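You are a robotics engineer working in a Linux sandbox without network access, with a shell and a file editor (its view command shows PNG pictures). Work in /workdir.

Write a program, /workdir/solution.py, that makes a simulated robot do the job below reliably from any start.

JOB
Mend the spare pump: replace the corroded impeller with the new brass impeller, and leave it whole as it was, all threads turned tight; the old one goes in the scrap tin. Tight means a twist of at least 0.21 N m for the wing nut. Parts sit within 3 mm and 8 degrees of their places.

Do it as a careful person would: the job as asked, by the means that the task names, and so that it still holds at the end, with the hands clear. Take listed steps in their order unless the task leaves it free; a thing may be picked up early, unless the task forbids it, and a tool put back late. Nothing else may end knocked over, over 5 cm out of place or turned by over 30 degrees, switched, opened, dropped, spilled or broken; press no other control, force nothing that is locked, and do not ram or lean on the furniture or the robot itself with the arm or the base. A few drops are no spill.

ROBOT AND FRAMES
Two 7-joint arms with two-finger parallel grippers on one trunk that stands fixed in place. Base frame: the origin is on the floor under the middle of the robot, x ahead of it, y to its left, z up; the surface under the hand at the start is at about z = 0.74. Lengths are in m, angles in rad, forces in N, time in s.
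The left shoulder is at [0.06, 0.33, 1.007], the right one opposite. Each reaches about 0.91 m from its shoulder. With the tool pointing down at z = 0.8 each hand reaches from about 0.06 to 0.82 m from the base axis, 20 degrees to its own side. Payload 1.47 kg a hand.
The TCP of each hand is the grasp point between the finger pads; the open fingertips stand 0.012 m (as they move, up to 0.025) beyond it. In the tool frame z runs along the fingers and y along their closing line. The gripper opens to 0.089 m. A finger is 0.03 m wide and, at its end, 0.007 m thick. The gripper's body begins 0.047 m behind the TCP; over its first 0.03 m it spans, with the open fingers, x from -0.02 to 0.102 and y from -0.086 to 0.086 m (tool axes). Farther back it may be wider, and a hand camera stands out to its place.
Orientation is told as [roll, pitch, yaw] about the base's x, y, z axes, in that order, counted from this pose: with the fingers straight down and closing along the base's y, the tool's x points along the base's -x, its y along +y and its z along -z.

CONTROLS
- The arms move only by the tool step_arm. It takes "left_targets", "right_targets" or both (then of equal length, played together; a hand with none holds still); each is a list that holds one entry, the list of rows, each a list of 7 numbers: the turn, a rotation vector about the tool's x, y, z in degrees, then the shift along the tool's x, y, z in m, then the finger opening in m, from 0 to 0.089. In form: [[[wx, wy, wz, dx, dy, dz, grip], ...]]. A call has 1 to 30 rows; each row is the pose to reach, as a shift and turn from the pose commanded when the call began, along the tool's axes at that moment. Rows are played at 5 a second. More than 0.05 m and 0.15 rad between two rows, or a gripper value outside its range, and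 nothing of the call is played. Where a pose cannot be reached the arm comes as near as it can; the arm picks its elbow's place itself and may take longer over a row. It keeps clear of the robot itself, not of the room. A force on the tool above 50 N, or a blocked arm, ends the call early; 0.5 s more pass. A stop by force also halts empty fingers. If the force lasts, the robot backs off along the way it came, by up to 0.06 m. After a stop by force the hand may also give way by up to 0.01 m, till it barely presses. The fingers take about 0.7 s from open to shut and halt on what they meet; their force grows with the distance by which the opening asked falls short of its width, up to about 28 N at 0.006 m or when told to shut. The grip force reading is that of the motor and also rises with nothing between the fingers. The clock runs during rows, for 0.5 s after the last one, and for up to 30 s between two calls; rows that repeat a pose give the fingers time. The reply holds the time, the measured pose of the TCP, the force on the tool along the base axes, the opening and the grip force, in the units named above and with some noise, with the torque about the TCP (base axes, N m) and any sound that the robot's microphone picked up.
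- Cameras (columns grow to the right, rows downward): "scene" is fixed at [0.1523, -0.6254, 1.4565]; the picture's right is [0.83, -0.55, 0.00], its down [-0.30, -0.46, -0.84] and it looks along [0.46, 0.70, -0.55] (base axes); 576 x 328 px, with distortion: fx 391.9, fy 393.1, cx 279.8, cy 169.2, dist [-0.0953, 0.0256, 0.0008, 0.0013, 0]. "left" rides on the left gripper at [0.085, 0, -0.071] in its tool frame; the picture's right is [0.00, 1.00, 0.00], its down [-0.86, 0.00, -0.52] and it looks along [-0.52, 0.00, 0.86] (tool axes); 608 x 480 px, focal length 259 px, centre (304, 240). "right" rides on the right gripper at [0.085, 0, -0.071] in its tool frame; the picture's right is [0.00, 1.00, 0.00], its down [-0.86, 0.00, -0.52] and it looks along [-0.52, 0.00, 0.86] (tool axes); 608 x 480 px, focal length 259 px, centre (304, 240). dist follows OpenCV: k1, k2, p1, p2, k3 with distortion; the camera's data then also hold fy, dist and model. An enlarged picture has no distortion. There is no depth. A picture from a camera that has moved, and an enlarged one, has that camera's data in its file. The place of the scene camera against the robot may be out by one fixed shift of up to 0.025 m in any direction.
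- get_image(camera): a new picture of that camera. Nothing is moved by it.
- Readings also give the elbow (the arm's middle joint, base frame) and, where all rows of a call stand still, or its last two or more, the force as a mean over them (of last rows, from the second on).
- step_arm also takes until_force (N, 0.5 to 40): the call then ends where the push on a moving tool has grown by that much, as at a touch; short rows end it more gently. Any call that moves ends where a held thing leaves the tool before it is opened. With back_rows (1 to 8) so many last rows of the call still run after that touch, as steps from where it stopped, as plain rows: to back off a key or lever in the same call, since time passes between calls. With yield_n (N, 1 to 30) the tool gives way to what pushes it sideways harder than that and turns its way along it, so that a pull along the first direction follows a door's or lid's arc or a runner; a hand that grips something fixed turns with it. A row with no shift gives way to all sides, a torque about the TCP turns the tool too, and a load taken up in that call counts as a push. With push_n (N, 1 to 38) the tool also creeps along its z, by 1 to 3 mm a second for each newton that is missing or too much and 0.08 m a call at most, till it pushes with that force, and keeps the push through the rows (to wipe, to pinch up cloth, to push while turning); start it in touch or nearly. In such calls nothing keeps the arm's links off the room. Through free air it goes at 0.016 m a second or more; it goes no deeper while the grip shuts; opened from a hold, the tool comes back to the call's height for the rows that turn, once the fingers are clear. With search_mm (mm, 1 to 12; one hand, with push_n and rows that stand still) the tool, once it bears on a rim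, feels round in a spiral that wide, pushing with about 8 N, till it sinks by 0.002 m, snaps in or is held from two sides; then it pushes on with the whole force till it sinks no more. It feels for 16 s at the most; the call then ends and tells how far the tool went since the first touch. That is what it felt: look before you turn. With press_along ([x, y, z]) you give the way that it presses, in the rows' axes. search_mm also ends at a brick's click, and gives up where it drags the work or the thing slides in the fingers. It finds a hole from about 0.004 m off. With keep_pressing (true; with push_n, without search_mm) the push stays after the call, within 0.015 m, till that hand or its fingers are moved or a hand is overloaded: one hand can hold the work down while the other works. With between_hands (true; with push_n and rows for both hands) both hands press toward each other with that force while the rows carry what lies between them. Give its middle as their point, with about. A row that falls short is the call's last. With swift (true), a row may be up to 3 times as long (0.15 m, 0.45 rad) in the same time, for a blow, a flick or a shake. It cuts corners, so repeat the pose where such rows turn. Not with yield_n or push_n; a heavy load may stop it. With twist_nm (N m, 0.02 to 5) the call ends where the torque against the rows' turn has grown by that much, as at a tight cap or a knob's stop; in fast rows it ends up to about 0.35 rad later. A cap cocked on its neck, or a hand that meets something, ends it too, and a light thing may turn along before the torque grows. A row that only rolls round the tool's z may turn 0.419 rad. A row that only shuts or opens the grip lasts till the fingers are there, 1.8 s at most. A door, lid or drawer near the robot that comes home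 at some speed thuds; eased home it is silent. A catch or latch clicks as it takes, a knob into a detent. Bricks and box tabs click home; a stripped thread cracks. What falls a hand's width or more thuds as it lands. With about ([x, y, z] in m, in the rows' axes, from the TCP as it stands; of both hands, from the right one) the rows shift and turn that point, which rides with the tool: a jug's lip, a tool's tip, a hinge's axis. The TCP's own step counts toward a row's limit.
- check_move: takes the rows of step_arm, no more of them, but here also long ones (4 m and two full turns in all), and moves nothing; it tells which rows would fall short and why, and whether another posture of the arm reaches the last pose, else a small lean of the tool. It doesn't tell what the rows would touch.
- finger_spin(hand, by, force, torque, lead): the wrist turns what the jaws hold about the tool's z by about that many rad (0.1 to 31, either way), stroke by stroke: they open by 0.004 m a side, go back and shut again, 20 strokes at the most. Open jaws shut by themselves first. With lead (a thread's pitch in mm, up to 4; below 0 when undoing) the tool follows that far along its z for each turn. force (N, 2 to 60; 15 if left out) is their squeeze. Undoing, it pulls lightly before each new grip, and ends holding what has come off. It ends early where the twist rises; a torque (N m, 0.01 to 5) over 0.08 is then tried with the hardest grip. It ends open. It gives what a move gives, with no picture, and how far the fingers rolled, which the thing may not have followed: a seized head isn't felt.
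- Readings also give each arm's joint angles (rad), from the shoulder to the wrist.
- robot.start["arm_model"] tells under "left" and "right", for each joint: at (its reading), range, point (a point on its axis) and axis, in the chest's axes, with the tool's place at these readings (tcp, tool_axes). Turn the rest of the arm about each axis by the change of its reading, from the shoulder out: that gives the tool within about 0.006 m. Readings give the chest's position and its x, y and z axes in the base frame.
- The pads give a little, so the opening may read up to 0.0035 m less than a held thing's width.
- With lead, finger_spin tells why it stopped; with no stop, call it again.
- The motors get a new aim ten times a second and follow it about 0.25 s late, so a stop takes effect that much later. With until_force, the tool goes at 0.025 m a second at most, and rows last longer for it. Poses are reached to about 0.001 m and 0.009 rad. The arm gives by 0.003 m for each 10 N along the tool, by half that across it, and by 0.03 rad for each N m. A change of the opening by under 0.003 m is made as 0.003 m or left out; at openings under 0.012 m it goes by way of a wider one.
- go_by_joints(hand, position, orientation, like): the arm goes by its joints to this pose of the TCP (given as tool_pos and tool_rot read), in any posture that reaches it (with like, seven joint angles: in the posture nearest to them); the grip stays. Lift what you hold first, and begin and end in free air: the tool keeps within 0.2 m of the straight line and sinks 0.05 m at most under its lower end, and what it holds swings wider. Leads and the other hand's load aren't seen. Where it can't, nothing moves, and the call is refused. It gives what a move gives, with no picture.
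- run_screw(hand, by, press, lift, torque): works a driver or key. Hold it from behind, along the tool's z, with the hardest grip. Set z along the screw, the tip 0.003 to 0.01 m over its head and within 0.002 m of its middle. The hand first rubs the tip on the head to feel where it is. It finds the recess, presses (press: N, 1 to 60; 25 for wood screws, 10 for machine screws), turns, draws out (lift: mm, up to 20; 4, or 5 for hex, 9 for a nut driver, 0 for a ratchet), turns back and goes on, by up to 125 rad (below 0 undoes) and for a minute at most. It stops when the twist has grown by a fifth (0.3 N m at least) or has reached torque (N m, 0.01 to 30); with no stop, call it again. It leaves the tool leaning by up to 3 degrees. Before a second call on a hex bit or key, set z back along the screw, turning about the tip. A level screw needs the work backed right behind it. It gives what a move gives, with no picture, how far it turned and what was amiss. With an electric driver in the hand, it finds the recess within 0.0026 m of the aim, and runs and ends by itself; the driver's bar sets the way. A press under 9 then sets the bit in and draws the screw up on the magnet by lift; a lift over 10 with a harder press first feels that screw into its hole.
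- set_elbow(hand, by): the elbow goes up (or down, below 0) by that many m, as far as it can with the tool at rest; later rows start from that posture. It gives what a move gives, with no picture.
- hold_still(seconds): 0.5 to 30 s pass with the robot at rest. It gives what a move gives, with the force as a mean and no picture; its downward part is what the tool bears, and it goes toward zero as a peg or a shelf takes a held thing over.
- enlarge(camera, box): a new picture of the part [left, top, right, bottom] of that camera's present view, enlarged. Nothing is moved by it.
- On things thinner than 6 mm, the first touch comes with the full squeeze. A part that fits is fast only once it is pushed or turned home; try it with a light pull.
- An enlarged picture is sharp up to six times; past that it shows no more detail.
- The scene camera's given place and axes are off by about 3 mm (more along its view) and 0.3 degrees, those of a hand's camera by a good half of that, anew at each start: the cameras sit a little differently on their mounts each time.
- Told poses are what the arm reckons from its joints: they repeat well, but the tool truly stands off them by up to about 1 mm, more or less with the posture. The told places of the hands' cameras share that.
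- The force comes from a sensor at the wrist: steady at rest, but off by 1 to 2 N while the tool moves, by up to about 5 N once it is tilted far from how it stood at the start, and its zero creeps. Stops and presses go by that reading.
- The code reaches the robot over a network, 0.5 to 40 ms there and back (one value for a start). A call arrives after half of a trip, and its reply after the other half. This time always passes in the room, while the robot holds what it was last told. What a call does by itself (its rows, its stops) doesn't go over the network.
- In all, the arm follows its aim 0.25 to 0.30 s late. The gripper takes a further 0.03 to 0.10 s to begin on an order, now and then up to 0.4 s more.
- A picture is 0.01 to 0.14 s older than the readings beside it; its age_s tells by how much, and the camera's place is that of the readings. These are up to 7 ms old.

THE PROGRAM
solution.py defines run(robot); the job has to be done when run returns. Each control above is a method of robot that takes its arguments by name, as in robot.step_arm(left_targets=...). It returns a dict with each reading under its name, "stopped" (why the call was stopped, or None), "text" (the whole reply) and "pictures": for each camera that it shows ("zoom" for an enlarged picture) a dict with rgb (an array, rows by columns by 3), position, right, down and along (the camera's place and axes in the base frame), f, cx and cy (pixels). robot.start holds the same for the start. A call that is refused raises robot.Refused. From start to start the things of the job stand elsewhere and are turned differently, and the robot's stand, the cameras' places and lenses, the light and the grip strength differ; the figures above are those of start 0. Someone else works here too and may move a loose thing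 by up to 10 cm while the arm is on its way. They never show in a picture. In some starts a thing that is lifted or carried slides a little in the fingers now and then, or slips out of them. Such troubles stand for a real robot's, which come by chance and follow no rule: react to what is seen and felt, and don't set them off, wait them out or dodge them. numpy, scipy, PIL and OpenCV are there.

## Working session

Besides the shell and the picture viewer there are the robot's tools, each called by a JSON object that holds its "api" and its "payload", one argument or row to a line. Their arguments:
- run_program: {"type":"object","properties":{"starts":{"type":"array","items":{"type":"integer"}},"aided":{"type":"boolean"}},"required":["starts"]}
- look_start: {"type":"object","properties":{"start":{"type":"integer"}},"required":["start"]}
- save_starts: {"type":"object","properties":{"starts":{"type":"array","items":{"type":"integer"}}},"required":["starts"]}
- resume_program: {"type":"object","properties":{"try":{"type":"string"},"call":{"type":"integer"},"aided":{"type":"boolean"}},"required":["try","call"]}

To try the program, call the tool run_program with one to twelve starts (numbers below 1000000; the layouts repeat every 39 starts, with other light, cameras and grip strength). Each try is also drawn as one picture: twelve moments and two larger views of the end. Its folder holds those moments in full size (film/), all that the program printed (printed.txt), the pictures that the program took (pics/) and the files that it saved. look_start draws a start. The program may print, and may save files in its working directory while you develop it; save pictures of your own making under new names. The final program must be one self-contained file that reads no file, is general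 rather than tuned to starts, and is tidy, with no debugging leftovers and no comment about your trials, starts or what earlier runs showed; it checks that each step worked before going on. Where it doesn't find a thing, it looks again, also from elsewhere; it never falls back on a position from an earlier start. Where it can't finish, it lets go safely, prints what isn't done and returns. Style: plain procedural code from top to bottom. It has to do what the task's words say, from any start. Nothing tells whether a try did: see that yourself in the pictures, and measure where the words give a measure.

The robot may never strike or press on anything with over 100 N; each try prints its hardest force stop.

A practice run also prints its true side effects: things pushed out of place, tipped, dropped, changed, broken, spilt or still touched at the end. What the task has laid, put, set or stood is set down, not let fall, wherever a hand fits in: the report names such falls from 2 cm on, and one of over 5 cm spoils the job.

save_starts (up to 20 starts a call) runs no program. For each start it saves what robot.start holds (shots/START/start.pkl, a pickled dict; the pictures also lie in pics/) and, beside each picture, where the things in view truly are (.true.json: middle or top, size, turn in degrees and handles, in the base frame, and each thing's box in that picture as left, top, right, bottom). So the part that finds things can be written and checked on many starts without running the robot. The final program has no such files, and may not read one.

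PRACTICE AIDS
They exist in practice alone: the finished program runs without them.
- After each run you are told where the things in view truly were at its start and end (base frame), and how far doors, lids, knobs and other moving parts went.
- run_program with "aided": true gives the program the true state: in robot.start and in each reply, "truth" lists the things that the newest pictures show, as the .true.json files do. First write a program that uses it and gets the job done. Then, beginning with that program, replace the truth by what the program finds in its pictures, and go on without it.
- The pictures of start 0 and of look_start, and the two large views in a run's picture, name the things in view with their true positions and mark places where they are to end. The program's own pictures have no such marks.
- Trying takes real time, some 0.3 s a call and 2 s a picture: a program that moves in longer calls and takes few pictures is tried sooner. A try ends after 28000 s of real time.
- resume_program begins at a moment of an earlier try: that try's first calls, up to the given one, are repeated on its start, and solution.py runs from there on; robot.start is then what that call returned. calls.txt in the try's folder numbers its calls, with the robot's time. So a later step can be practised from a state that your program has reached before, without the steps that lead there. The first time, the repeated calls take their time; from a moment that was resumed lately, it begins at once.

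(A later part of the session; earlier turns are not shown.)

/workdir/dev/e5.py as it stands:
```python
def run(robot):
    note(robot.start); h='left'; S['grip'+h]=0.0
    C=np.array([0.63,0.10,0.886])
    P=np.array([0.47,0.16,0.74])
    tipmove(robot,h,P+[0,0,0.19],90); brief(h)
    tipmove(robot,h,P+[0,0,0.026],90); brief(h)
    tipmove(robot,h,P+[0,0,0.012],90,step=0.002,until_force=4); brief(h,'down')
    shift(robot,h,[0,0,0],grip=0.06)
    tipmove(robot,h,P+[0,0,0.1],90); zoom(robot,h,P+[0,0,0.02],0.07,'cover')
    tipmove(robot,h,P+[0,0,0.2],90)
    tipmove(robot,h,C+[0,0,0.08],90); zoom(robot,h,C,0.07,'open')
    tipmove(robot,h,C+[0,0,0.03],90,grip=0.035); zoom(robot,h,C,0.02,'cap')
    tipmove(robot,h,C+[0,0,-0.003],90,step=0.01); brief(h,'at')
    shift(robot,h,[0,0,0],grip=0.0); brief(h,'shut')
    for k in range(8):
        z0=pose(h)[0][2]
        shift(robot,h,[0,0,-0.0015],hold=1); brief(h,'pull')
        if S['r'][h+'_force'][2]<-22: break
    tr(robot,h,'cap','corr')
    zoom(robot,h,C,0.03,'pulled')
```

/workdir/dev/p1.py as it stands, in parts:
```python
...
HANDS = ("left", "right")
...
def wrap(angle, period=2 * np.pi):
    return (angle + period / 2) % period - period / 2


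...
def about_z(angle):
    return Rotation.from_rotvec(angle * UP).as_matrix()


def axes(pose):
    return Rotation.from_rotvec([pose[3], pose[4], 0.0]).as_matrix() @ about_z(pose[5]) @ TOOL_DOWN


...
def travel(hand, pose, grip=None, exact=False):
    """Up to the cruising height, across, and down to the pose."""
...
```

View /tmp/m.png

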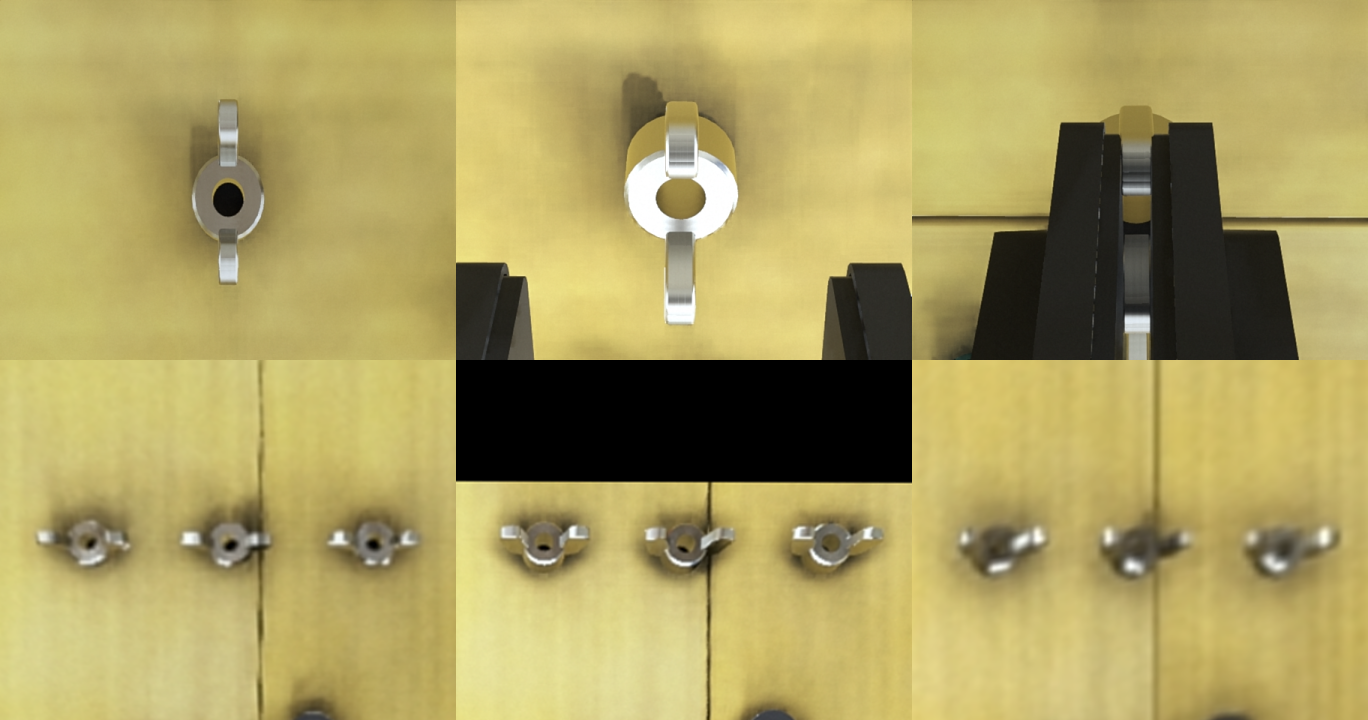

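```bash
cd /workdir; cat > dev/vt.py <<'E'
import pickle,sys,numpy as np,cv2,glob
def ortho(p,c,z,half,res):
    g=np.arange(-half,half,res)+res/2; X,Y=np.meshgrid(c[0]+g,c[1]-g)
    P=np.stack([X,Y,X*0+z],-1)-p['position']; a=P@p['along']
    return cv2.remap(p['rgb'],(p['cx']+p['f']*(P@p['right'])/a).astype('f'),(p['cy']+p['f']*(P@p['down'])/a).astype('f'),cv2.INTER_CUBIC)
def grid(im,half,step):
    im=im.copy(); n=im.shape[0]
    for k in np.arange(-np.floor(half/step),np.floor(half/step)+1):
        u=int(round(n/2+k*step/half*n/2))
        if 0<=u<n: im[:,u]=im[:,u]*0.6+np.array([255,0,255])*0.4; im[u]=im[u]*0.6+np.array([255,0,255])*0.4
    return im
def sheet(ims,cols,out='/tmp/m.png'):
    ims=list(ims)
    while len(ims)%cols: ims.append(ims[0]*0)
    cv2.imwrite(out,np.vstack([np.hstack(ims[i:i+cols]) for i in range(0,len(ims),cols)])[...,::-1])
E
cat > /tmp/a.py <<'E'
import sys; sys.path.insert(0,'dev')
from vt import *
L=pickle.load(open(f'runs/014_start5/log.pkl','rb'))
d={e['tag']:e for e in L}
ims=[]
def o(p,c,z,half,step): ims.append(grid(ortho(p,c,z,half,half/250),half,step))
o(d['wing nut']['pic'],(.581,.30),.75,.02,.005)
o(d['corroded impeller']['pic'],(.459,.021),.768,.04,.005)
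o(d['pump cover']['pic'],(.471,.16),.748,.08,.01)
o(d['pump0']['pic'],(.63,.10),.866,.1,.01)
L=pickle.load(open(f'runs/013_start2/log.pkl','rb'))
d={e['tag']:e for e in L}
o(d['pump1']['pic'],(.63,.2),.906,.04,.005)
o(d['scrap tin']['pic'],(.431,.055),.775,.1,.01)
sheet(ims,3)
E
python3 /tmp/a.py
```

```text
(no output)
```

View /tmp/m.png

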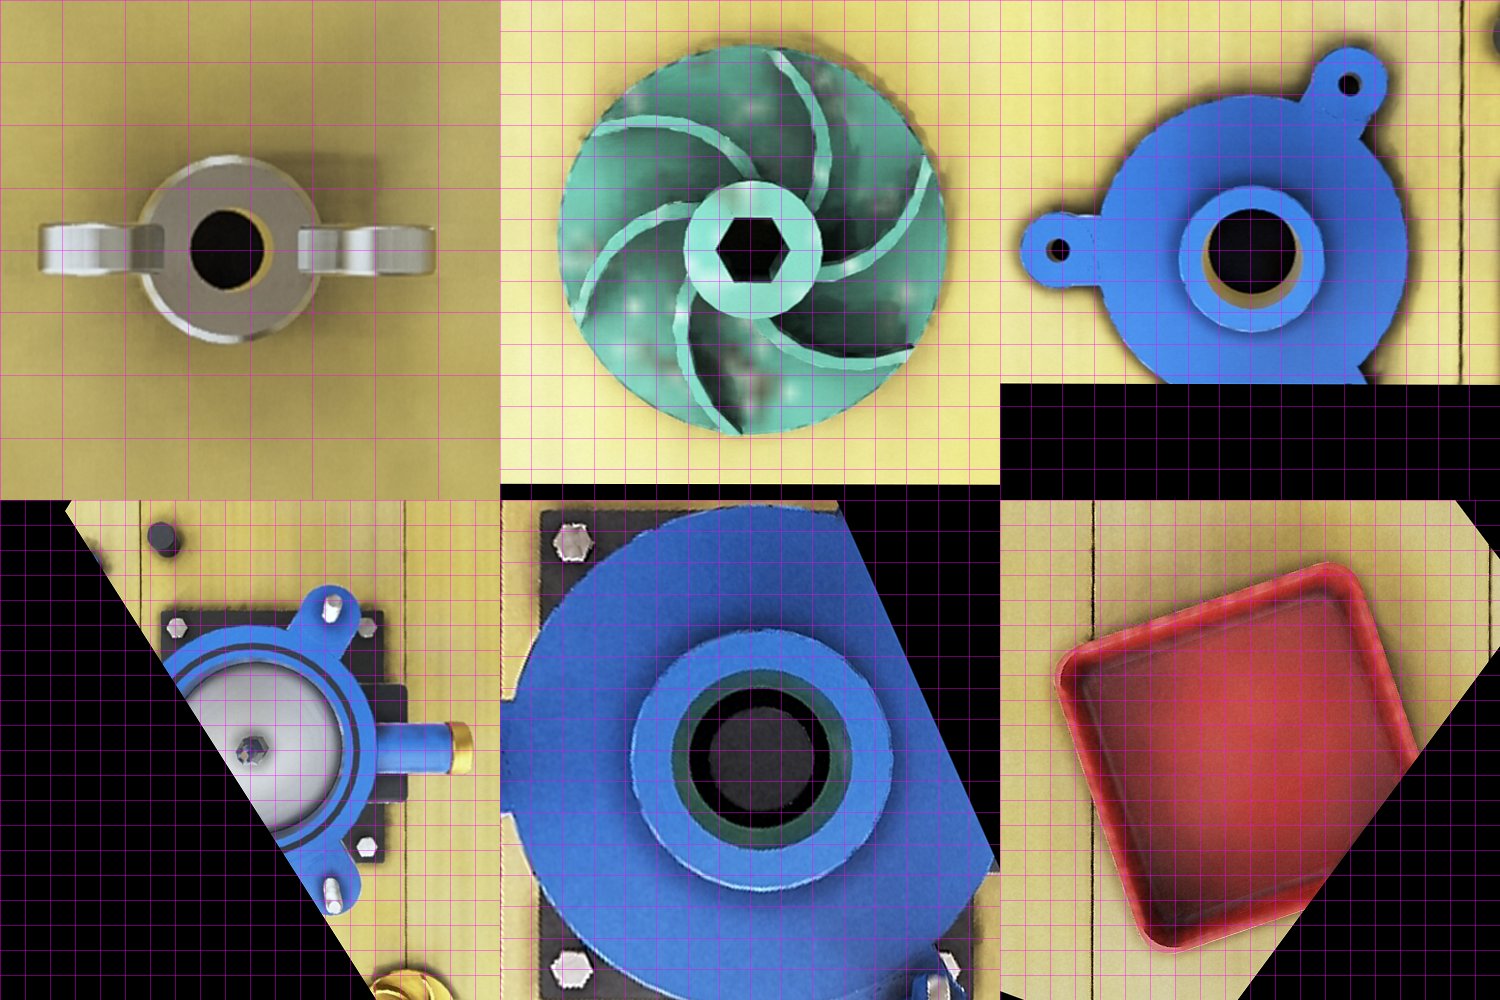

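```bash
cd /workdir
cat > dev/p2a.py <<'E'


# ---------------------------------------------------------------- the parts

def arc(radius, z, count, centre=0.0, half=np.pi):
    """Edge points of a level arc about (centre, 0), each as x, y, z and its outward normal."""
    angle = half * (2 * np.arange(count) + 1 - count) / count
    cos, sin = np.cos(angle), np.sin(angle)
    return np.c_[centre + radius * cos, radius * sin, np.full(count, z), cos, sin]


def line(a, b, z, count):
    a, b = np.array(a), np.array(b)
    points = a + (b - a) * (np.arange(count)[:, None] + 0.5) / count
    normal = np.array([b[1] - a[1], a[0] - b[0]]) / np.linalg.norm(b - a)
    return np.c_[points, np.full(count, z), np.tile(normal, (count, 1))]


def spun(copies, *edges, first=0.0):
    """The edges repeated evenly round the middle."""
    edges = np.vstack(edges)
    turns = [about_z(first + 2 * np.pi * k / copies) for k in range(copies)]
    return np.vstack([np.c_[edges[:, :3] @ turn.T, edges[:, 3:] @ turn[:2, :2].T] for turn in turns])


NUT_EDGES = np.vstack([
    arc(0.0033, 0.010, 12), spun(2, arc(0.0074, 0.009, 12, half=1.1), first=np.pi / 2),
    spun(2, line((0.0085, 0.002), (0.0155, 0.002), 0.016, 6), line((0.0085, -0.002), (0.0155, -0.002), 0.016, 6),
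         line((0.0155, -0.0015), (0.0155, 0.0015), 0.016, 3))])
CAP_EDGES = arc(0.009, 0.0155, 40)
IMPELLER_EDGES = np.vstack([
    arc(0.034, 0.003, 48), arc(0.011, 0.028, 24), spun(6, line((0.006, 0.0), (0.003, 0.0052), 0.028, 5))])
COVER_EDGES = np.vstack([
    arc(0.021, 0.040, 24), arc(0.0145, 0.040, 18), spun(3, arc(0.050, 0.008, 12, half=0.7), first=np.pi / 3),
    spun(3, arc(0.012, 0.008, 12, 0.062, 1.6), line((0.052, 0.012), (0.062, 0.012), 0.008, 4),
         line((0.052, -0.012), (0.062, -0.012), 0.008, 4))])
TIN_EDGES = spun(4, line((0.065, -0.05), (0.065, 0.05), 0.035, 20))


# ---------------------------------------------------------------- seeing

def project(picture, points):
    """The column and the row at which points show."""
    offset = points - picture["position"]
    depth = np.maximum(offset @ picture["along"], 0.01)
    return (picture["cx"] + picture["f"] * (offset @ picture["right"]) / depth,
            picture["cy"] + picture["f"] * (offset @ picture["down"]) / depth)


def sample(picture, image, points):
    """The image's values at a grid of points; not a number outside the picture."""
    columns, rows = project(picture, points)
    return cv2.remap(image, np.float32(columns - 0.5), np.float32(rows - 0.5), cv2.INTER_LINEAR,
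                     borderMode=cv2.BORDER_CONSTANT, borderValue=(np.nan,) * 3)


def edge_scores(picture, image, edges, places, gap):
    """For each place (x, y, z, yaw), how well the picture has edges where the shape has them."""
    cos, sin = np.cos(places[:, 3:]), np.sin(places[:, 3:])
    x, y, z, nx, ny = edges.T
    points = places[:, None, :3] + np.dstack([cos * x - sin * y, sin * x + cos * y, 0 * cos + z])
    across = gap * np.dstack([cos * nx - sin * ny, sin * nx + cos * ny, 0 * cos * z])
    steps = []
    for way in (across, across[..., [1, 0, 2]] * [1, -1, 0]):
        step = sample(picture, image, points + way) - sample(picture, image, points - way)
        step = np.sqrt(np.sum(step * step, axis=-1))
        steps.append(step / (step + 0.25))
    seen = np.maximum(np.isfinite(steps[0] - steps[1]).sum(axis=1), 0.7 * len(edges))
    return np.nansum(steps[0] - steps[1], axis=1) / seen


def fit(picture, edges, period, guess, spread, coarse, rise=0.0):
    """The place near the guess at which a shape best fits the picture, and how well it does."""
    image = np.log(np.float32(picture["rgb"]) + 20)
    scale = picture["f"] / ((guess[:3] - picture["position"]) @ picture["along"])
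    arm = np.linalg.norm(edges[:, :2], axis=1).max() if period > 1.1 else 0.006
    best, step = np.array(guess, float), coarse
    ranges = np.array([spread, spread, rise, period / 2])
    while step > 0.0001:
        gap = max(step, 0.0005, 1.2 / scale)
        steps = np.array([step, step, 1.5 * step, step / arm])
        counts = np.ceil(ranges / steps - 0.01)
        offsets = np.meshgrid(*[s * np.arange(-n, n + 1) for s, n in zip(steps, counts)])
        places = best + np.stack(offsets, axis=-1).reshape(-1, 4)
        blurred = cv2.GaussianBlur(image, (0, 0), 0.55 * gap * scale)
        scores = np.concatenate([edge_scores(picture, blurred, edges, chunk, gap)
                                 for chunk in np.array_split(places, len(places) // 2000 + 1)])
        best = places[np.argmax(scores)]
        ranges = steps * 1.5 * (ranges > 0)
        step /= 2
    return best, scores.max()
E
cat > /tmp/a.py <<'E'
import sys,time; sys.path.insert(0,'dev')
from vt import *
exec(open('dev/p1.py').read()+open('dev/p2a.py').read())
np.set_printoptions(suppress=True,precision=2,linewidth=150)
rng=np.random.default_rng(0)
for s in (2,6,7,11,12,14,18,20,23,31,32,37):
    L=pickle.load(open(f'runs/013_start{s}/log.pkl','rb'))
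    d={e['tag']:e for e in L}
    th={}
    for e in L:
        for t in e['truth']:
            if 'centre' in t: th[t['name']]=t
    C=np.array(th['shaft cap']['centre'][:2]); out=[]; t0=time.time()
    for k in range(3):
        e=d['pump%d'%k]; g=np.r_[C+rng.uniform(-.01,.01,2),.866,0.3]
        b,sc=fit(e['pic'],COVER_EDGES,2*np.pi/3,g,.015,.003)
        T=axes(e['pose']); out.append('%s y%.1f s%.2f'%((T.T@np.r_[b[:2]-C,0])[:2]*1000,np.degrees(wrap(b[3]-np.pi,2*np.pi/3)),sc))
    for n,E,per,sp,co in (('brass impeller',IMPELLER_EDGES,np.pi/3,.015,.003),('scrap tin',TIN_EDGES,np.pi/2,.02,.004)):
        e=d[n]; C=np.array(th[n]['centre'][:2]); g=np.r_[C+rng.uniform(-.01,.01,2),.74,0.3]
        b,sc=fit(e['pic'],E,per,g,sp,co); T=axes(e['pose'])
        out.append('%s %s y%.1f s%.2f'%(e['hand'][0],(T.T@np.r_[b[:2]-C,0])[:2]*1000,np.degrees(wrap(b[3]-np.radians(th[n]['yaw']+90),per)),sc))
    print(s,' | '.join(out),'%.1f'%(time.time()-t0))
E
python3 /tmp/a.py
```

```text
2 [3.08 1.65] y-0.4 s0.42 | [0.84 2.75] y-0.4 s0.44 | [ 0.22 -0.02] y-0.1 s0.45 | l [1.21 3.28] y-1.0 s0.44 | l [ 3.85 -0.47] y-0.0 s0.39 0.8
6 [-1.61 -1.66] y0.2 s0.42 | [-1.91 -1.01] y0.1 s0.44 | [-2.8  -1.68] y0.1 s0.40 | l [-2.57 -1.77] y0.9 s0.45 | r [-0.68  0.3 ] y-0.5 s0.41 0.8
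7 [-0.37  0.08] y0.2 s0.46 | [-0.57  0.43] y0.4 s0.45 | [-0.93  0.43] y0.2 s0.43 | r [-1.64  0.1 ] y0.1 s0.45 | r [ 1.62 -2.86] y-0.1 s0.41 0.8
11 [0.43 1.61] y-0.4 s0.41 | [-1.53  0.71] y-0.2 s0.45 | [-0.97 -1.14] y0.1 s0.44 | l [-2.1   1.46] y-3.1 s0.41 | r [ 3.83 -1.62] y0.9 s0.42 0.8
12 [-2.78 -2.47] y0.4 s0.37 | [-2.74 -1.63] y0.1 s0.38 | [-4.24 -1.27] y0.4 s0.34 | l [-2.03 -1.68] y-0.6 s0.45 | r [2.66 3.79] y0.0 s0.46 0.9
14 [ 3.03 -1.05] y-0.7 s0.44 | [3.08 0.04] y-0.4 s0.44 | [ 1.69 -0.15] y0.2 s0.43 | r [1.35 1.3 ] y3.9 s0.44 | r [0.93 1.58] y0.5 s0.45 0.8
18 [ 0.29 -0.32] y-0.4 s0.47 | [-0.68 -1.46] y-0.2 s0.46 | [ 0.23 -2.13] y0.1 s0.44 | l [-0.21 -1.9 ] y1.2 s0.42 | r [-2.08 -1.2 ] y0.5 s0.38 0.9
20 [-0.29 -0.65] y-0.1 s0.48 | [ 0.89 -1.3 ] y-0.7 s0.47 | [ 1.58 -0.3 ] y-0.2 s0.46 | r [-2.08 -2.23] y0.2 s0.46 | r [-2.1  -1.99] y-0.2 s0.46 0.8
23 [ 1.24 -1.48] y-0.4 s0.46 | [ 1.02 -0.98] y-0.2 s0.45 | [ 0.85 -0.41] y-0.2 s0.44 | l [ 2.48 -2.15] y-1.0 s0.42 | r [4.38 0.58] y0.7 s0.45 0.8
31 [-0.05  0.31] y-0.1 s0.47 | [-1.2  -0.04] y0.2 s0.46 | [-0.71 -1.06] y0.2 s0.45 | r [-0.57  0.7 ] y-1.7 s0.45 | r [3.38 1.99] y-0.4 s0.47 1.0
32 [-0.43  1.27] y-0.2 s0.43 | [-0.38  0.83] y-0.1 s0.44 | [-0.08  1.15] y0.2 s0.41 | l [-0.19  1.77] y-0.9 s0.41 | r [ 2.34 -2.31] y-0.4 s0.45 0.9
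37 [0.54 0.41] y0.1 s0.24 | [-1.05  0.95] y-0.2 s0.26 | [-2.52  1.28] y-0.4 s0.24 | l [-2.43  0.54] y-1.0 s0.41 | r [-0.02 -0.38] y0.1 s0.39 0.9
```

```bash
cd /workdir; cat > /tmp/a.py <<'E'
import sys,time; sys.path.insert(0,'dev')
from vt import *
exec(open('dev/p1.py').read()+open('dev/p2a.py').read())
np.set_printoptions(suppress=True,precision=1,linewidth=150)
rng=np.random.default_rng(0)
for s in (2,6,7,11,12,14,18,20,23,31,32,37):
    L=pickle.load(open(f'runs/013_start{s}/log.pkl','rb'))
    d={e['tag']:e for e in L}
    th={}
    for e in L:
        for t in e['truth']:
            if 'centre' in t: th[t['name']]=t
    C=np.array(th['shaft cap']['centre'][:2]); out=[]; t0=time.time()
    for k in range(3):
        e=d['pump%d'%k]; g=np.r_[C+rng.uniform(-.01,.01,2),.866,0.3]
        b,sc=fit(e['pic'],COVER_EDGES,2*np.pi/3,g,.015,.003,rise=.008)
        T=axes(e['pose']); out.append('%s y%.1f s%.2f'%((T.T@(b[:3]-np.r_[C,.866]))*1000,np.degrees(wrap(b[3]-np.pi,2*np.pi/3)),sc))
    for n,E,per,sp,co in (('brass impeller',IMPELLER_EDGES,np.pi/3,.015,.003),):
        e=d[n]; C=np.array(th[n]['centre'][:2]); g=np.r_[C+rng.uniform(-.01,.01,2),.74,0.3]
        b,sc=fit(e['pic'],E,per,g,sp,co,rise=.008); T=axes(e['pose'])
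        out.append('%s %s y%.1f s%.2f'%(e['hand'][0],(T.T@(b[:3]-np.r_[C,.74]))*1000,np.degrees(wrap(b[3]-np.radians(th[n]['yaw']+90),per)),sc))
    print(s,' | '.join(out),'%.1f'%(time.time()-t0))
E
python3 /tmp/a.py
```

```text
2 [ 3.2  1.3 -1.1] y-0.1 s0.45 | [0.5 2.6 0.3] y-0.2 s0.44 | [ 0.1 -0.1 -0.6] y-0.1 s0.45 | l [ 1.5  2.6 -2. ] y-1.0 s0.43 3.8
6 [-1.6 -1.5  1.4] y-0.4 s0.45 | [-2.1 -1.3  1.7] y-0.2 s0.47 | [-2.9 -1.9  2.3] y0.1 s0.45 | l [-2.2 -1.8  1.1] y-0.0 s0.46 3.9
7 [-0.5  0.1  0.3] y0.2 s0.47 | [-0.7  0.5  0.6] y0.1 s0.46 | [-0.8  0.5  0.8] y0.4 s0.45 | r [-1.6  0.  -2. ] y0.1 s0.43 3.3
11 [0.5 1.5 1.7] y-0.5 s0.43 | [-1.7  0.8  0.6] y-0.5 s0.46 | [-0.9 -1.1  0.8] y0.1 s0.45 | l [-2.   1.5 -0.8] y-3.1 s0.41 3.5
12 [-2.7 -2.5  2.8] y-0.2 s0.46 | [-2.5 -1.5  2.3] y0.1 s0.48 | [-4.  -1.4  2.8] y0.1 s0.44 | l [-1.9 -2.  -3.1] y0.3 s0.41 3.5
14 [ 3.1 -1.   0. ] y-0.7 s0.44 | [3.1 0.1 0.3] y-0.2 s0.45 | [ 1.5 -0.2  0.8] y0.1 s0.43 | r [1.2 1.3 0.3] y3.9 s0.45 3.4
18 [ 0.2 -0.2 -0.3] y-0.4 s0.48 | [-0.9 -1.5  0.3] y-0.1 s0.45 | [ 0.1 -2.6  1.4] y-0.2 s0.45 | l [-0.3 -1.8 -0. ] y1.2 s0.43 3.7
20 [-0.3 -0.6  0. ] y-0.1 s0.48 | [ 1.  -1.3 -0.6] y-0.5 s0.47 | [ 1.5 -0.3 -0.3] y-0.2 s0.46 | r [-2.  -1.3 -4.2] y1.0 s0.43 3.5
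23 [ 1.3 -1.5 -0.3] y-0.7 s0.47 | [ 1.  -0.9  0. ] y-0.2 s0.45 | [ 0.8 -0.5  0. ] y-0.4 s0.44 | l [ 2.7 -2.3 -0.8] y-0.1 s0.42 3.4
31 [-0.2  0.2 -0.6] y-0.1 s0.47 | [-1.1 -0.1  0.6] y0.1 s0.46 | [-0.7 -1.1 -0.3] y0.2 s0.45 | r [-0.3  0.7 -3.1] y-2.5 s0.41 3.3
32 [-0.3  1.4  1.7] y0.1 s0.47 | [-0.2  1.   1.7] y-0.1 s0.46 | [-0.2  0.9  1.7] y0.1 s0.45 | l [-0.3  1.8 -0.8] y0.0 s0.40 3.3
37 [-1.2  0.1  4.8] y-0.4 s0.44 | [-2.1  0.5  4.8] y-0.1 s0.46 | [-3.3 -0.5  6.7] y-0.5 s0.46 | l [-2.3  0.3  2.3] y-1.0 s0.43 3.4
```

```bash
cd /workdir; wc -l dev/e*.py dev/lib.py; cat dev/e8.py; grep -n "def " dev/lib.py; sed -n '/def undo/,/^def /p' dev/e4.py dev/e5.py | head -60
```

```text
   17 dev/e1.py
   19 dev/e2.py
   24 dev/e3.py
   32 dev/e4.py
   20 dev/e5.py
   44 dev/e6.py
   55 dev/e7.py
   56 dev/e8.py
   96 dev/lib.py
  363 total
def short(r):
    r['stopped']=r['stopped'] and r['stopped'][:160]; r['text']='\n'.join(l for l in r['text'].split('\n') if not l.startswith('stopped'))
def lower(robot,h,dist,f,step=0.002,tag='lower',**kw):
    p0,Rc=cmd(h)
    r=shift(robot,h,[0,0,dist],n=min(30,int(np.ceil(dist/step))),until_force=f,**kw)
    if r['stopped']: S['cmd'+h]=(p0+Rc[:,2]*((pose(h)[0]-p0)@Rc[:,2]),Rc); r['stopped']='touch'
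    short(r); brief(h,tag)
def fine(robot,h,tip,yaw,**kw):
    for k in range(3):
        tipmove(robot,h,tip,yaw,hold=2,**kw)
        e=np.linalg.norm(pose(h)[0]-cmd(h)[0]); a=Rot.from_matrix(pose(h)[1].T@cmd(h)[1]).magnitude()
        print('   fine %.2f mm %.4f'%(e*1000,a))
        if e<0.0004 and a<0.006: break
        resync(h)
def run(robot):
    note(robot.start); h='left'; S['grip'+h]=0.06
    C=np.array([0.63,0.10,0.0]); Z=np.array([0,0,1.])
    Q=np.array([0.4714,0.1599,0])
    tipmove(robot,h,Q+0.94*Z,90); fine(robot,h,Q+0.79*Z,90); tipmove(robot,h,Q+0.759*Z,90,step=0.01)
    shift(robot,h,[0,0,0],grip=0.0); brief(h,'shut')
    tipmove(robot,h,Q+0.94*Z,90); tipmove(robot,h,C+0.94*Z,90)
    fine(robot,h,C+[0.0005,0.001,0]+0.909*Z,90); brief(h,'over')
    lower(robot,h,0.028,10,yield_n=1.5); 
    fine(robot,h,C+[0.003,0.0,0]+0.909*Z,90); brief(h,'over')
    lower(robot,h,0.028,4)
    short(shift(robot,h,[0,0,0],n=2,push_n=10,search_mm=5)); brief(h,'search'); tr(robot,h,'cover')
    shift(robot,h,[0,0,0],grip=0.06); tipmove(robot,h,C+0.95*Z,90)
    for Q,N,off in ((np.array([0.48,0.2998,0]),C+[-0.062,0,0],[0.002,0.001,0]),(np.array([0.53,0.2993,0]),C+[0.031,0.0537,0],[0,0.0008,0])):
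        tipmove(robot,h,Q+0.94*Z,180,grip=0.02); fine(robot,h,Q+0.77*Z,180); tipmove(robot,h,Q+0.7525*Z,180,step=0.01,hold=1)
        shift(robot,h,[0,0,0],grip=0.0); brief(h,'shut')
        tipmove(robot,h,Q+0.93*Z,180); tipmove(robot,h,N+0.93*Z,270)
        fine(robot,h,N+off+0.903*Z,270); brief(h,'over')
        if off[0]:
            lower(robot,h,0.014,3,step=0.001)
            short(shift(robot,h,[0,0,0],n=2,push_n=6,search_mm=4)); brief(h,'search')
        else:
            lower(robot,h,0.014,4,step=0.001,yield_n=1)
        tr(robot,h,'nut')
        fast=False
        for k in range(18):
            short(roll(robot,h,180,0.0015,0.0,twist_nm=0.12)); brief(h,'turned %d'%k)
            if S['r']['stopped']: break
            if not fast:
                shift(robot,h,[0,0,-0.003],hold=1); brief(h,'pull'); fast=S['r'][h+'_force'][2]<-2
                shift(robot,h,[0,0,0.003])
            if not fast:
                roll(robot,h,-180,-0.0015,0.0); brief(h,'back')
                if k>2: return
                continue
            rows=[[0,0,0,0,0,-0.001,0.0],[0,0,0,0,0,-0.001,0.04]]+[[0,0,-22.5*j,0,0,-0.001,0.04] for j in range(1,9)]+[[0,0,-180,0,0,-0.001,0.0]]
            rows_call(robot,h,rows)
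        for k in range(25):
            roll(robot,h,3,0,0.0,n=1,hold=2); brief(h,'tight')
            if abs(S['r'][h+'_moment'][2])>(0.33 if off[0] else 0.8): break
        tr(robot,h,'nut')
        resync(h); shift(robot,h,[0,0,0],grip=0.02); shift(robot,h,[0,0,-0.04],n=2)
6:def note(r):
9:def resync(h):
11:def cmd(h):
14:def after(h,r,p,R,kw):
19:def pose(h):
22:def down(yaw):
24:def brief(h,tag=''):
29:def truth(tag=''):
32:def move(robot,h,p,R=None,grip=None,step=0.04,turn=0.13,hold=0,**kw):
44:def shift(robot,h,d,grip=None,n=1,hold=0,**kw):
54:def spin(robot,h,**kw):
56:def tr(robot,h,*names):
60:def project(pic,P):
64:def zoom(robot,h,P,half=0.03,name=None):
74:def rows_call(robot,h,rows,**kw):
78:def roll(robot,h,deg,dz,grip,n=8,pre=0,hold=0,**kw):
83:def stretch(h,p,R):
86:def lean_for(h,tip,lim=0.643,ext=0.025):
92:def tipmove(robot,h,tip,yaw,L=None,**kw):
96:def things(r,name): return [t for t in r['truth'] if t['name']==name]
```

```bash
cd /workdir; cat > /tmp/a.py <<'E'
import json,glob,numpy as np
rows=[]
for s in range(39):
    th={}
    for f in glob.glob(f'shots/{s}/pics/*.true.json'):
        j=json.load(open(f)); j=j if isinstance(j,list) else j.get('things',j)
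        for t in j:
            if 'centre' in t: th[t['name']]=t
    C=np.array(th['shaft cap']['centre'][:2]) if 'shaft cap' in th else np.array(th['pump cover']['centre'][:2])+[.012,0]
    B=np.array(th['brass impeller']['centre'][:2]) if 'brass impeller' in th else C*np.nan; T=np.array(th['scrap tin']['centre'][:2])
    l=th.get('spare pump leaflet'); d=[np.nan]*3
    if l:
        a=np.radians(l['yaw']); u=np.array([np.cos(a),np.sin(a)]); c=np.array(l['centre'][:2])
        def dr(p): t=np.clip((p-c)@u,-.21,.21); return np.linalg.norm(p-c-t*u)
        d=[dr(C),dr(B),dr(T)]
    L=np.array([.06,.33]);R=L*[1,-1]
    print(s,C,B,T,'B-C %.3f B-T %.3f T-C %.3f'%(np.linalg.norm(B-C),np.linalg.norm(B-T),np.linalg.norm(T-C)),'ridge',np.round(d,2),'reach B %.2f/%.2f T %.2f/%.2f'%tuple(np.linalg.norm(p-q) for p in (B,T) for q in (L,R)))
E
python3 /tmp/a.py
```

```text
Traceback (most recent call last):
  File "/tmp/a.py", line 10, in <module>
    B=np.array(th['brass impeller']['centre'][:2]) if 'brass impeller' in th else C*np.nan; T=np.array(th['scrap tin']['centre'][:2])
                                                                                                       ~~^^^^^^^^^^^^^
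KeyError: 'scrap tin'
```

```bash
cd /workdir; sed -i "s/T=np.array(th\['scrap tin'\]\['centre'\]\[:2\])/T=np.array(th['scrap tin']['centre'][:2]) if 'scrap tin' in th else C*np.nan/; s/if 'centre' in t: th\[t\['name'\]\]=t/t.setdefault('centre',t.get('top')); th[t['name']]=t/" /tmp/a.py; python3 /tmp/a.py; cat dev/e4.py; sed -n 78,82p dev/lib.py
```

```text
0 [0.68 0.15] [ 0.506 -0.032] [ 0.657 -0.209] B-C 0.252 B-T 0.233 T-C 0.360 ridge [nan nan nan] reach B 0.57/0.54 T 0.80/0.61
1 [0.68 0.15] [ 0.715 -0.031] [ 0.591 -0.211] B-C 0.184 B-T 0.219 T-C 0.372 ridge [nan nan nan] reach B 0.75/0.72 T 0.76/0.54
2 [0.63 0.2 ] [0.473 0.235] [0.431 0.055] B-C 0.161 B-T 0.185 T-C 0.246 ridge [nan nan nan] reach B 0.42/0.70 T 0.46/0.53
3 [0.63 0.15] [0.496 0.139] [ 0.595 -0.03 ] B-C 0.134 B-T 0.196 T-C 0.183 ridge [nan nan nan] reach B 0.48/0.64 T 0.64/0.61
4 [0.68 0.15] [ 0.638 -0.045] [ 0.606 -0.191] B-C 0.199 B-T 0.149 T-C 0.349 ridge [nan nan nan] reach B 0.69/0.64 T 0.75/0.56
5 [0.63 0.1 ] [ 0.72  -0.092] [ 0.57  -0.237] B-C 0.212 B-T 0.209 T-C 0.342 ridge [nan nan nan] reach B 0.78/0.70 T 0.76/0.52
6 [0.68 0.1 ] [0.469 0.058] [ 0.589 -0.103] B-C 0.215 B-T 0.201 T-C 0.222 ridge [nan nan nan] reach B 0.49/0.56 T 0.68/0.58
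7 [0.63 0.1 ] [ 0.757 -0.055] [ 0.486 -0.011] B-C 0.200 B-T 0.275 T-C 0.182 ridge [nan nan nan] reach B 0.80/0.75 T 0.55/0.53
8 [0.63 0.2 ] [0.464 0.236] [ 0.617 -0.03 ] B-C 0.170 B-T 0.307 T-C 0.230 ridge [nan nan nan] reach B 0.41/0.70 T 0.66/0.63
9 [0.63 0.15] [ 0.617 -0.002] [ 0.57  -0.181] B-C 0.153 B-T 0.185 T-C 0.336 ridge [nan nan nan] reach B 0.65/0.65 T 0.72/0.53
10 [0.63 0.2 ] [0.601 0.016] [ 0.574 -0.14 ] B-C 0.186 B-T 0.158 T-C 0.345 ridge [nan nan nan] reach B 0.63/0.64 T 0.70/0.55
11 [0.68 0.2 ] [0.566 0.229] [ 0.605 -0.025] B-C 0.118 B-T 0.257 T-C 0.237 ridge [nan nan nan] reach B 0.52/0.75 T 0.65/0.62
12 [0.63 0.25] [0.598 0.413] [ 0.618 -0.059] B-C 0.166 B-T 0.472 T-C 0.309 ridge [nan nan nan] reach B 0.54/0.92 T 0.68/0.62
13 [0.63 0.25] [0.478 0.095] [ 0.761 -0.072] B-C 0.217 B-T 0.329 T-C 0.348 ridge [nan nan nan] reach B 0.48/0.60 T 0.81/0.75
14 [0.63 0.1 ] [ 0.507 -0.074] [ 0.737 -0.251] B-C 0.213 B-T 0.290 T-C 0.367 ridge [nan nan nan] reach B 0.60/0.52 T 0.89/0.68
15 [0.63 0.15] [ 0.492 -0.122] [ 0.689 -0.063] B-C 0.305 B-T 0.206 T-C 0.221 ridge [nan nan nan] reach B 0.63/0.48 T 0.74/0.68
16 [0.68 0.1 ] [0.498 0.083] [ 0.689 -0.253] B-C 0.183 B-T 0.386 T-C 0.353 ridge [nan nan nan] reach B 0.50/0.60 T 0.86/0.63
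17 [0.63 0.15] [0.632 0.003] [ 0.606 -0.215] B-C 0.147 B-T 0.220 T-C 0.366 ridge [nan nan nan] reach B 0.66/0.66 T 0.77/0.56
18 [0.63 0.05] [0.649 0.207] [ 0.562 -0.191] B-C 0.158 B-T 0.407 T-C 0.250 ridge [nan nan nan] reach B 0.60/0.80 T 0.72/0.52
19 [0.63 0.15] [0.468 0.158] [ 0.744 -0.031] B-C 0.162 B-T 0.335 T-C 0.214 ridge [nan nan nan] reach B 0.44/0.64 T 0.77/0.75
20 [0.63 0.05] [ 0.485 -0.121] [ 0.803 -0.005] B-C 0.224 B-T 0.338 T-C 0.182 ridge [nan nan nan] reach B 0.62/0.47 T 0.82/0.81
21 [0.63 0.2 ] [0.489 0.065] [ 0.69 -0.12] B-C 0.195 B-T 0.273 T-C 0.326 ridge [nan nan nan] reach B 0.50/0.58 T 0.77/0.66
22 [0.68 0.15] [ 0.528 -0.001] [ 0.621 -0.222] B-C 0.214 B-T 0.240 T-C 0.377 ridge [nan nan nan] reach B 0.57/0.57 T 0.79/0.57
23 [0.63 0.15] [0.752 0.165] [ 0.588 -0.063] B-C 0.123 B-T 0.281 T-C 0.217 ridge [nan nan nan] reach B 0.71/0.85 T 0.66/0.59
24 [0.63 0.15] [ 0.447 -0.095] [ 0.592 -0.107] B-C 0.306 B-T 0.145 T-C 0.260 ridge [nan nan nan] reach B 0.57/0.45 T 0.69/0.58
25 [0.63 0.2 ] [0.43  0.128] [ 0.484 -0.036] B-C 0.213 B-T 0.173 T-C 0.278 ridge [nan nan nan] reach B 0.42/0.59 T 0.56/0.52
26 [0.63 0.1 ] [ 0.711 -0.046] [ 0.627 -0.209] B-C 0.167 B-T 0.183 T-C 0.309 ridge [nan nan nan] reach B 0.75/0.71 T 0.78/0.58
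27 [0.63 0.25] [0.463 0.058] [0.665 0.011] B-C 0.254 B-T 0.207 T-C 0.242 ridge [nan nan nan] reach B 0.49/0.56 T 0.68/0.69
28 [0.63 0.15] [0.482 0.089] [ 0.631 -0.096] B-C 0.160 B-T 0.238 T-C 0.246 ridge [nan nan nan] reach B 0.49/0.59 T 0.71/0.62
29 [0.63 0.1 ] [ 0.641 -0.085] [0.424 0.063] B-C 0.185 B-T 0.263 T-C 0.209 ridge [nan nan nan] reach B 0.71/0.63 T 0.45/0.54
30 [0.63 0.2 ] [0.442 0.051] [ 0.595 -0.076] B-C 0.240 B-T 0.199 T-C 0.278 ridge [nan nan nan] reach B 0.47/0.54 T 0.67/0.59
31 [0.68 0.1 ] [ 0.711 -0.075] [ 0.64  -0.279] B-C 0.178 B-T 0.216 T-C 0.381 ridge [nan nan nan] reach B 0.77/0.70 T 0.84/0.58
32 [0.63 0.15] [0.7  0.01] [ 0.407 -0.061] B-C 0.157 B-T 0.301 T-C 0.307 ridge [nan nan nan] reach B 0.72/0.72 T 0.52/0.44
33 [0.68 0.15] [ 0.448 -0.003] [ 0.645 -0.034] B-C 0.278 B-T 0.199 T-C 0.187 ridge [nan nan nan] reach B 0.51/0.51 T 0.69/0.66
34 [0.63 0.05] [ 0.37  -0.025] [ 0.609 -0.173] B-C 0.271 B-T 0.281 T-C 0.224 ridge [nan nan nan] reach B 0.47/0.43 T 0.74/0.57
35 [0.63 0.25] [0.615 0.043] [ 0.653 -0.118] B-C 0.208 B-T 0.165 T-C 0.369 ridge [nan nan nan] reach B 0.62/0.67 T 0.74/0.63
36 [0.63 0.15] [ 0.693 -0.031] [ 0.526 -0.137] B-C 0.192 B-T 0.198 T-C 0.305 ridge [nan nan nan] reach B 0.73/0.70 T 0.66/0.50
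37 [0.63 0.25] [0.763 0.244] [ 0.699 -0.036] B-C 0.133 B-T 0.287 T-C 0.294 ridge [nan nan nan] reach B 0.71/0.91 T 0.74/0.70
38 [0.68 0.1 ] [ 0.482 -0.043] [ 0.638 -0.146] B-C 0.244 B-T 0.187 T-C 0.250 ridge [nan nan nan] reach B 0.56/0.51 T 0.75/0.61
def run(robot):
    note(robot.start); h='left'
    C=np.array(things(robot.start,'pump cover')[0]['centre'])+[0.012,0,0]
    Ns=[C+[0.062*np.cos(a),0.062*np.sin(a),0] for a in np.radians([-60,180,60])]
    spots=[np.array([C[0]-0.15+0.05*k,C[1]+0.20-0.0*k,0.74]) for k in range(3)]
    for i,N in enumerate(Ns):
        N[2]=0.8865
        L,th=lean_for(h,N+[0,0,0.007]); print('lean',th)
        tipmove(robot,h,N+[0,0,0.05],90,grip=0.02,turn=0.14); brief(h,'above')
        tipmove(robot,h,N,90,L,step=0.015); brief(h,'at')
        shift(robot,h,[0,0,0],grip=0.0); brief(h,'shut')
        for k in range(20):
            z0=pose(h)[0][2]
            roll(robot,h,-180,-0.003,0.0); brief(h,'turned %d'%k)
            if pose(h)[0][2]-z0>0.002 and S['r'][h+'_force'][2]>-2:
                print('free',k); break
            rows=[[0,0,0,0,0,0.0025,0.0],[0,0,0,0,0,0.0025,0.04]]+[[0,0,22.5*j,0,0,0.0025,0.04] for j in range(1,9)]+[[0,0,180,0,0,0.0025,0.0]]
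            rows_call(robot,h,rows); brief(h,'back')
        tipmove(robot,h,N+[0,0,0.045],270,step=0.015); brief(h,'lift')
        tipmove(robot,h,spots[i]+[0,0,0.19],180); brief(h,'over')
        tipmove(robot,h,spots[i]+[0,0,0.018],180); brief(h,'low')
        tipmove(robot,h,spots[i]+[0,0,0.008],180,step=0.002,until_force=2); brief(h,'down')
        shift(robot,h,[0,0,0],grip=0.02)
        tipmove(robot,h,spots[i]+[0,0,0.05],180); 
        zoom(robot,h,spots[i]+[0,0,0.01],0.03,'nut%d'%i); brief(h,'zoomed')
        tipmove(robot,h,spots[i]+[0,0,0.19],180,grip=0.02); 
    tipmove(robot,h,[C[0],C[1],0.94],90,grip=0.06)
    zoom(robot,h,C,0.07,'cover')
    tipmove(robot,h,[C[0],C[1],0.885],90,step=0.02); brief(h,'cover')
    shift(robot,h,[0,0,0],grip=0.0); brief(h,'shut')
    tipmove(robot,h,[C[0],C[1],0.93],90,step=0.003,until_force=15); brief(h,'lifted')
    tr(robot,h,'cover','cap','imp')
def roll(robot,h,deg,dz,grip,n=8,pre=0,hold=0,**kw):
    rows=[[0,0,0,0,0,0,grip]]*pre+[[0,0,deg*k/n,0,0,dz*k/n,grip] for k in range(1,n+1)]
    rows+=[rows[-1]]*hold
    return rows_call(robot,h,rows,**kw)
SH={'left':np.array([0.06,0.33,1.007]),'right':np.array([0.06,-0.33,1.007])}
```

```bash
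cd /workdir; cat > /tmp/a.py <<'E'
import sys,time,json; sys.path.insert(0,'dev')
from vt import *
exec(open('dev/p1.py').read()+open('dev/p2a.py').read())
np.set_printoptions(suppress=True,precision=2,linewidth=150)
from collections import defaultdict
st=defaultdict(list)
def feats(rgb):
    l=np.log(np.float32(cv2.GaussianBlur(rgb,(0,0),1))+10); return np.dstack([l[...,0]-l[...,1],l[...,1]-l[...,2],l[...,1]])
def add(p,truth):
    F=feats(p['rgb']); top=F[:240].reshape(-1,3); y=top[(top[:,1]>0.15)&(abs(top[:,0])<0.3)]; t=np.median(y,axis=0); st['table'].append(t)
    st['tab lo'].append(np.percentile(y-t,2,axis=0)); st['tab hi'].append(np.percentile(y-t,98,axis=0))
    for k in truth:
        if 'centre' not in k or k['name'] not in('brass impeller','scrap tin','pump cover'): continue
        c=np.array(k['centre'])+([0.012,0,-0.012] if k['name']=='pump cover' else [0,0,-0.006]); a=np.linspace(0,6.28,40); r=0.035 if k['name']!='brass impeller' else 0.022
        u,v=project(p,c+r*np.c_[np.cos(a),np.sin(a),0*a])
        if u.min()<0 or u.max()>600 or v.min()<0 or v.max()>250: continue
        m=np.median(F[v.astype(int),u.astype(int)],axis=0); st[k['name']].append(m); st[k['name']+' rel'].append(m-t)
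for s in range(39):
    S=pickle.load(open(f'shots/{s}/start.pkl','rb'))
    for h in HANDS:
        j=json.load(open(glob.glob(f'shots/{s}/pics/*{h}.true.json')[0])); j=j if isinstance(j,list) else j.get('things',j)
        add(S['pictures'][h],j)
for s in (2,6,7,11,12,14,18,20,23,31,32,37):
    for e in pickle.load(open(f'runs/013_start{s}/log.pkl','rb')):
        if e['pic']['f']<260: add(e['pic'],e['truth'])
for k,v in st.items(): print(k,len(v),*np.percentile(np.array(v),[0,10,50,90,100],axis=0))
E
python3 /tmp/a.py
```

```text
table 126 [-0.03  0.33  4.92] [0.05 0.39 5.04] [0.1  0.46 5.21] [0.15 0.53 5.41] [0.17 0.57 5.52]
tab lo 126 [-0.13 -0.38 -0.98] [-0.05 -0.34 -0.71] [-0.03 -0.15 -0.27] [-0.02 -0.1  -0.14] [-0.02 -0.08 -0.1 ]
tab hi 126 [0.02 0.09 0.05] [0.03 0.11 0.08] [0.05 0.12 0.12] [0.13 0.15 0.26] [0.21 0.27 0.35]
brass impeller 73 [0.04 0.56 3.89] [0.16 0.64 4.04] [0.27 0.69 4.44] [0.33 0.79 5.07] [0.4  0.85 5.25]
brass impeller rel 73 [ 0.02  0.09 -1.14] [ 0.09  0.2  -1.04] [ 0.17  0.25 -0.76] [ 0.21  0.3  -0.22] [ 0.26  0.38 -0.07]
scrap tin 36 [ 0.54 -0.08  3.77] [0.64 0.   4.01] [0.78 0.06 4.2 ] [0.89 0.11 4.56] [0.91 0.15 4.75]
scrap tin rel 36 [ 0.49 -0.47 -1.2 ] [ 0.56 -0.46 -1.11] [ 0.68 -0.42 -1.02] [ 0.76 -0.4  -0.73] [ 0.78 -0.36 -0.62]
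pump cover 11 [-0.55 -0.65  4.47] [-0.55 -0.6   4.48] [-0.49 -0.57  4.61] [-0.45 -0.52  4.72] [-0.44 -0.51  4.77]
pump cover rel 11 [-0.61 -1.06 -0.77] [-0.59 -1.04 -0.75] [-0.58 -1.02 -0.74] [-0.56 -0.99 -0.65] [-0.54 -0.98 -0.64]
```

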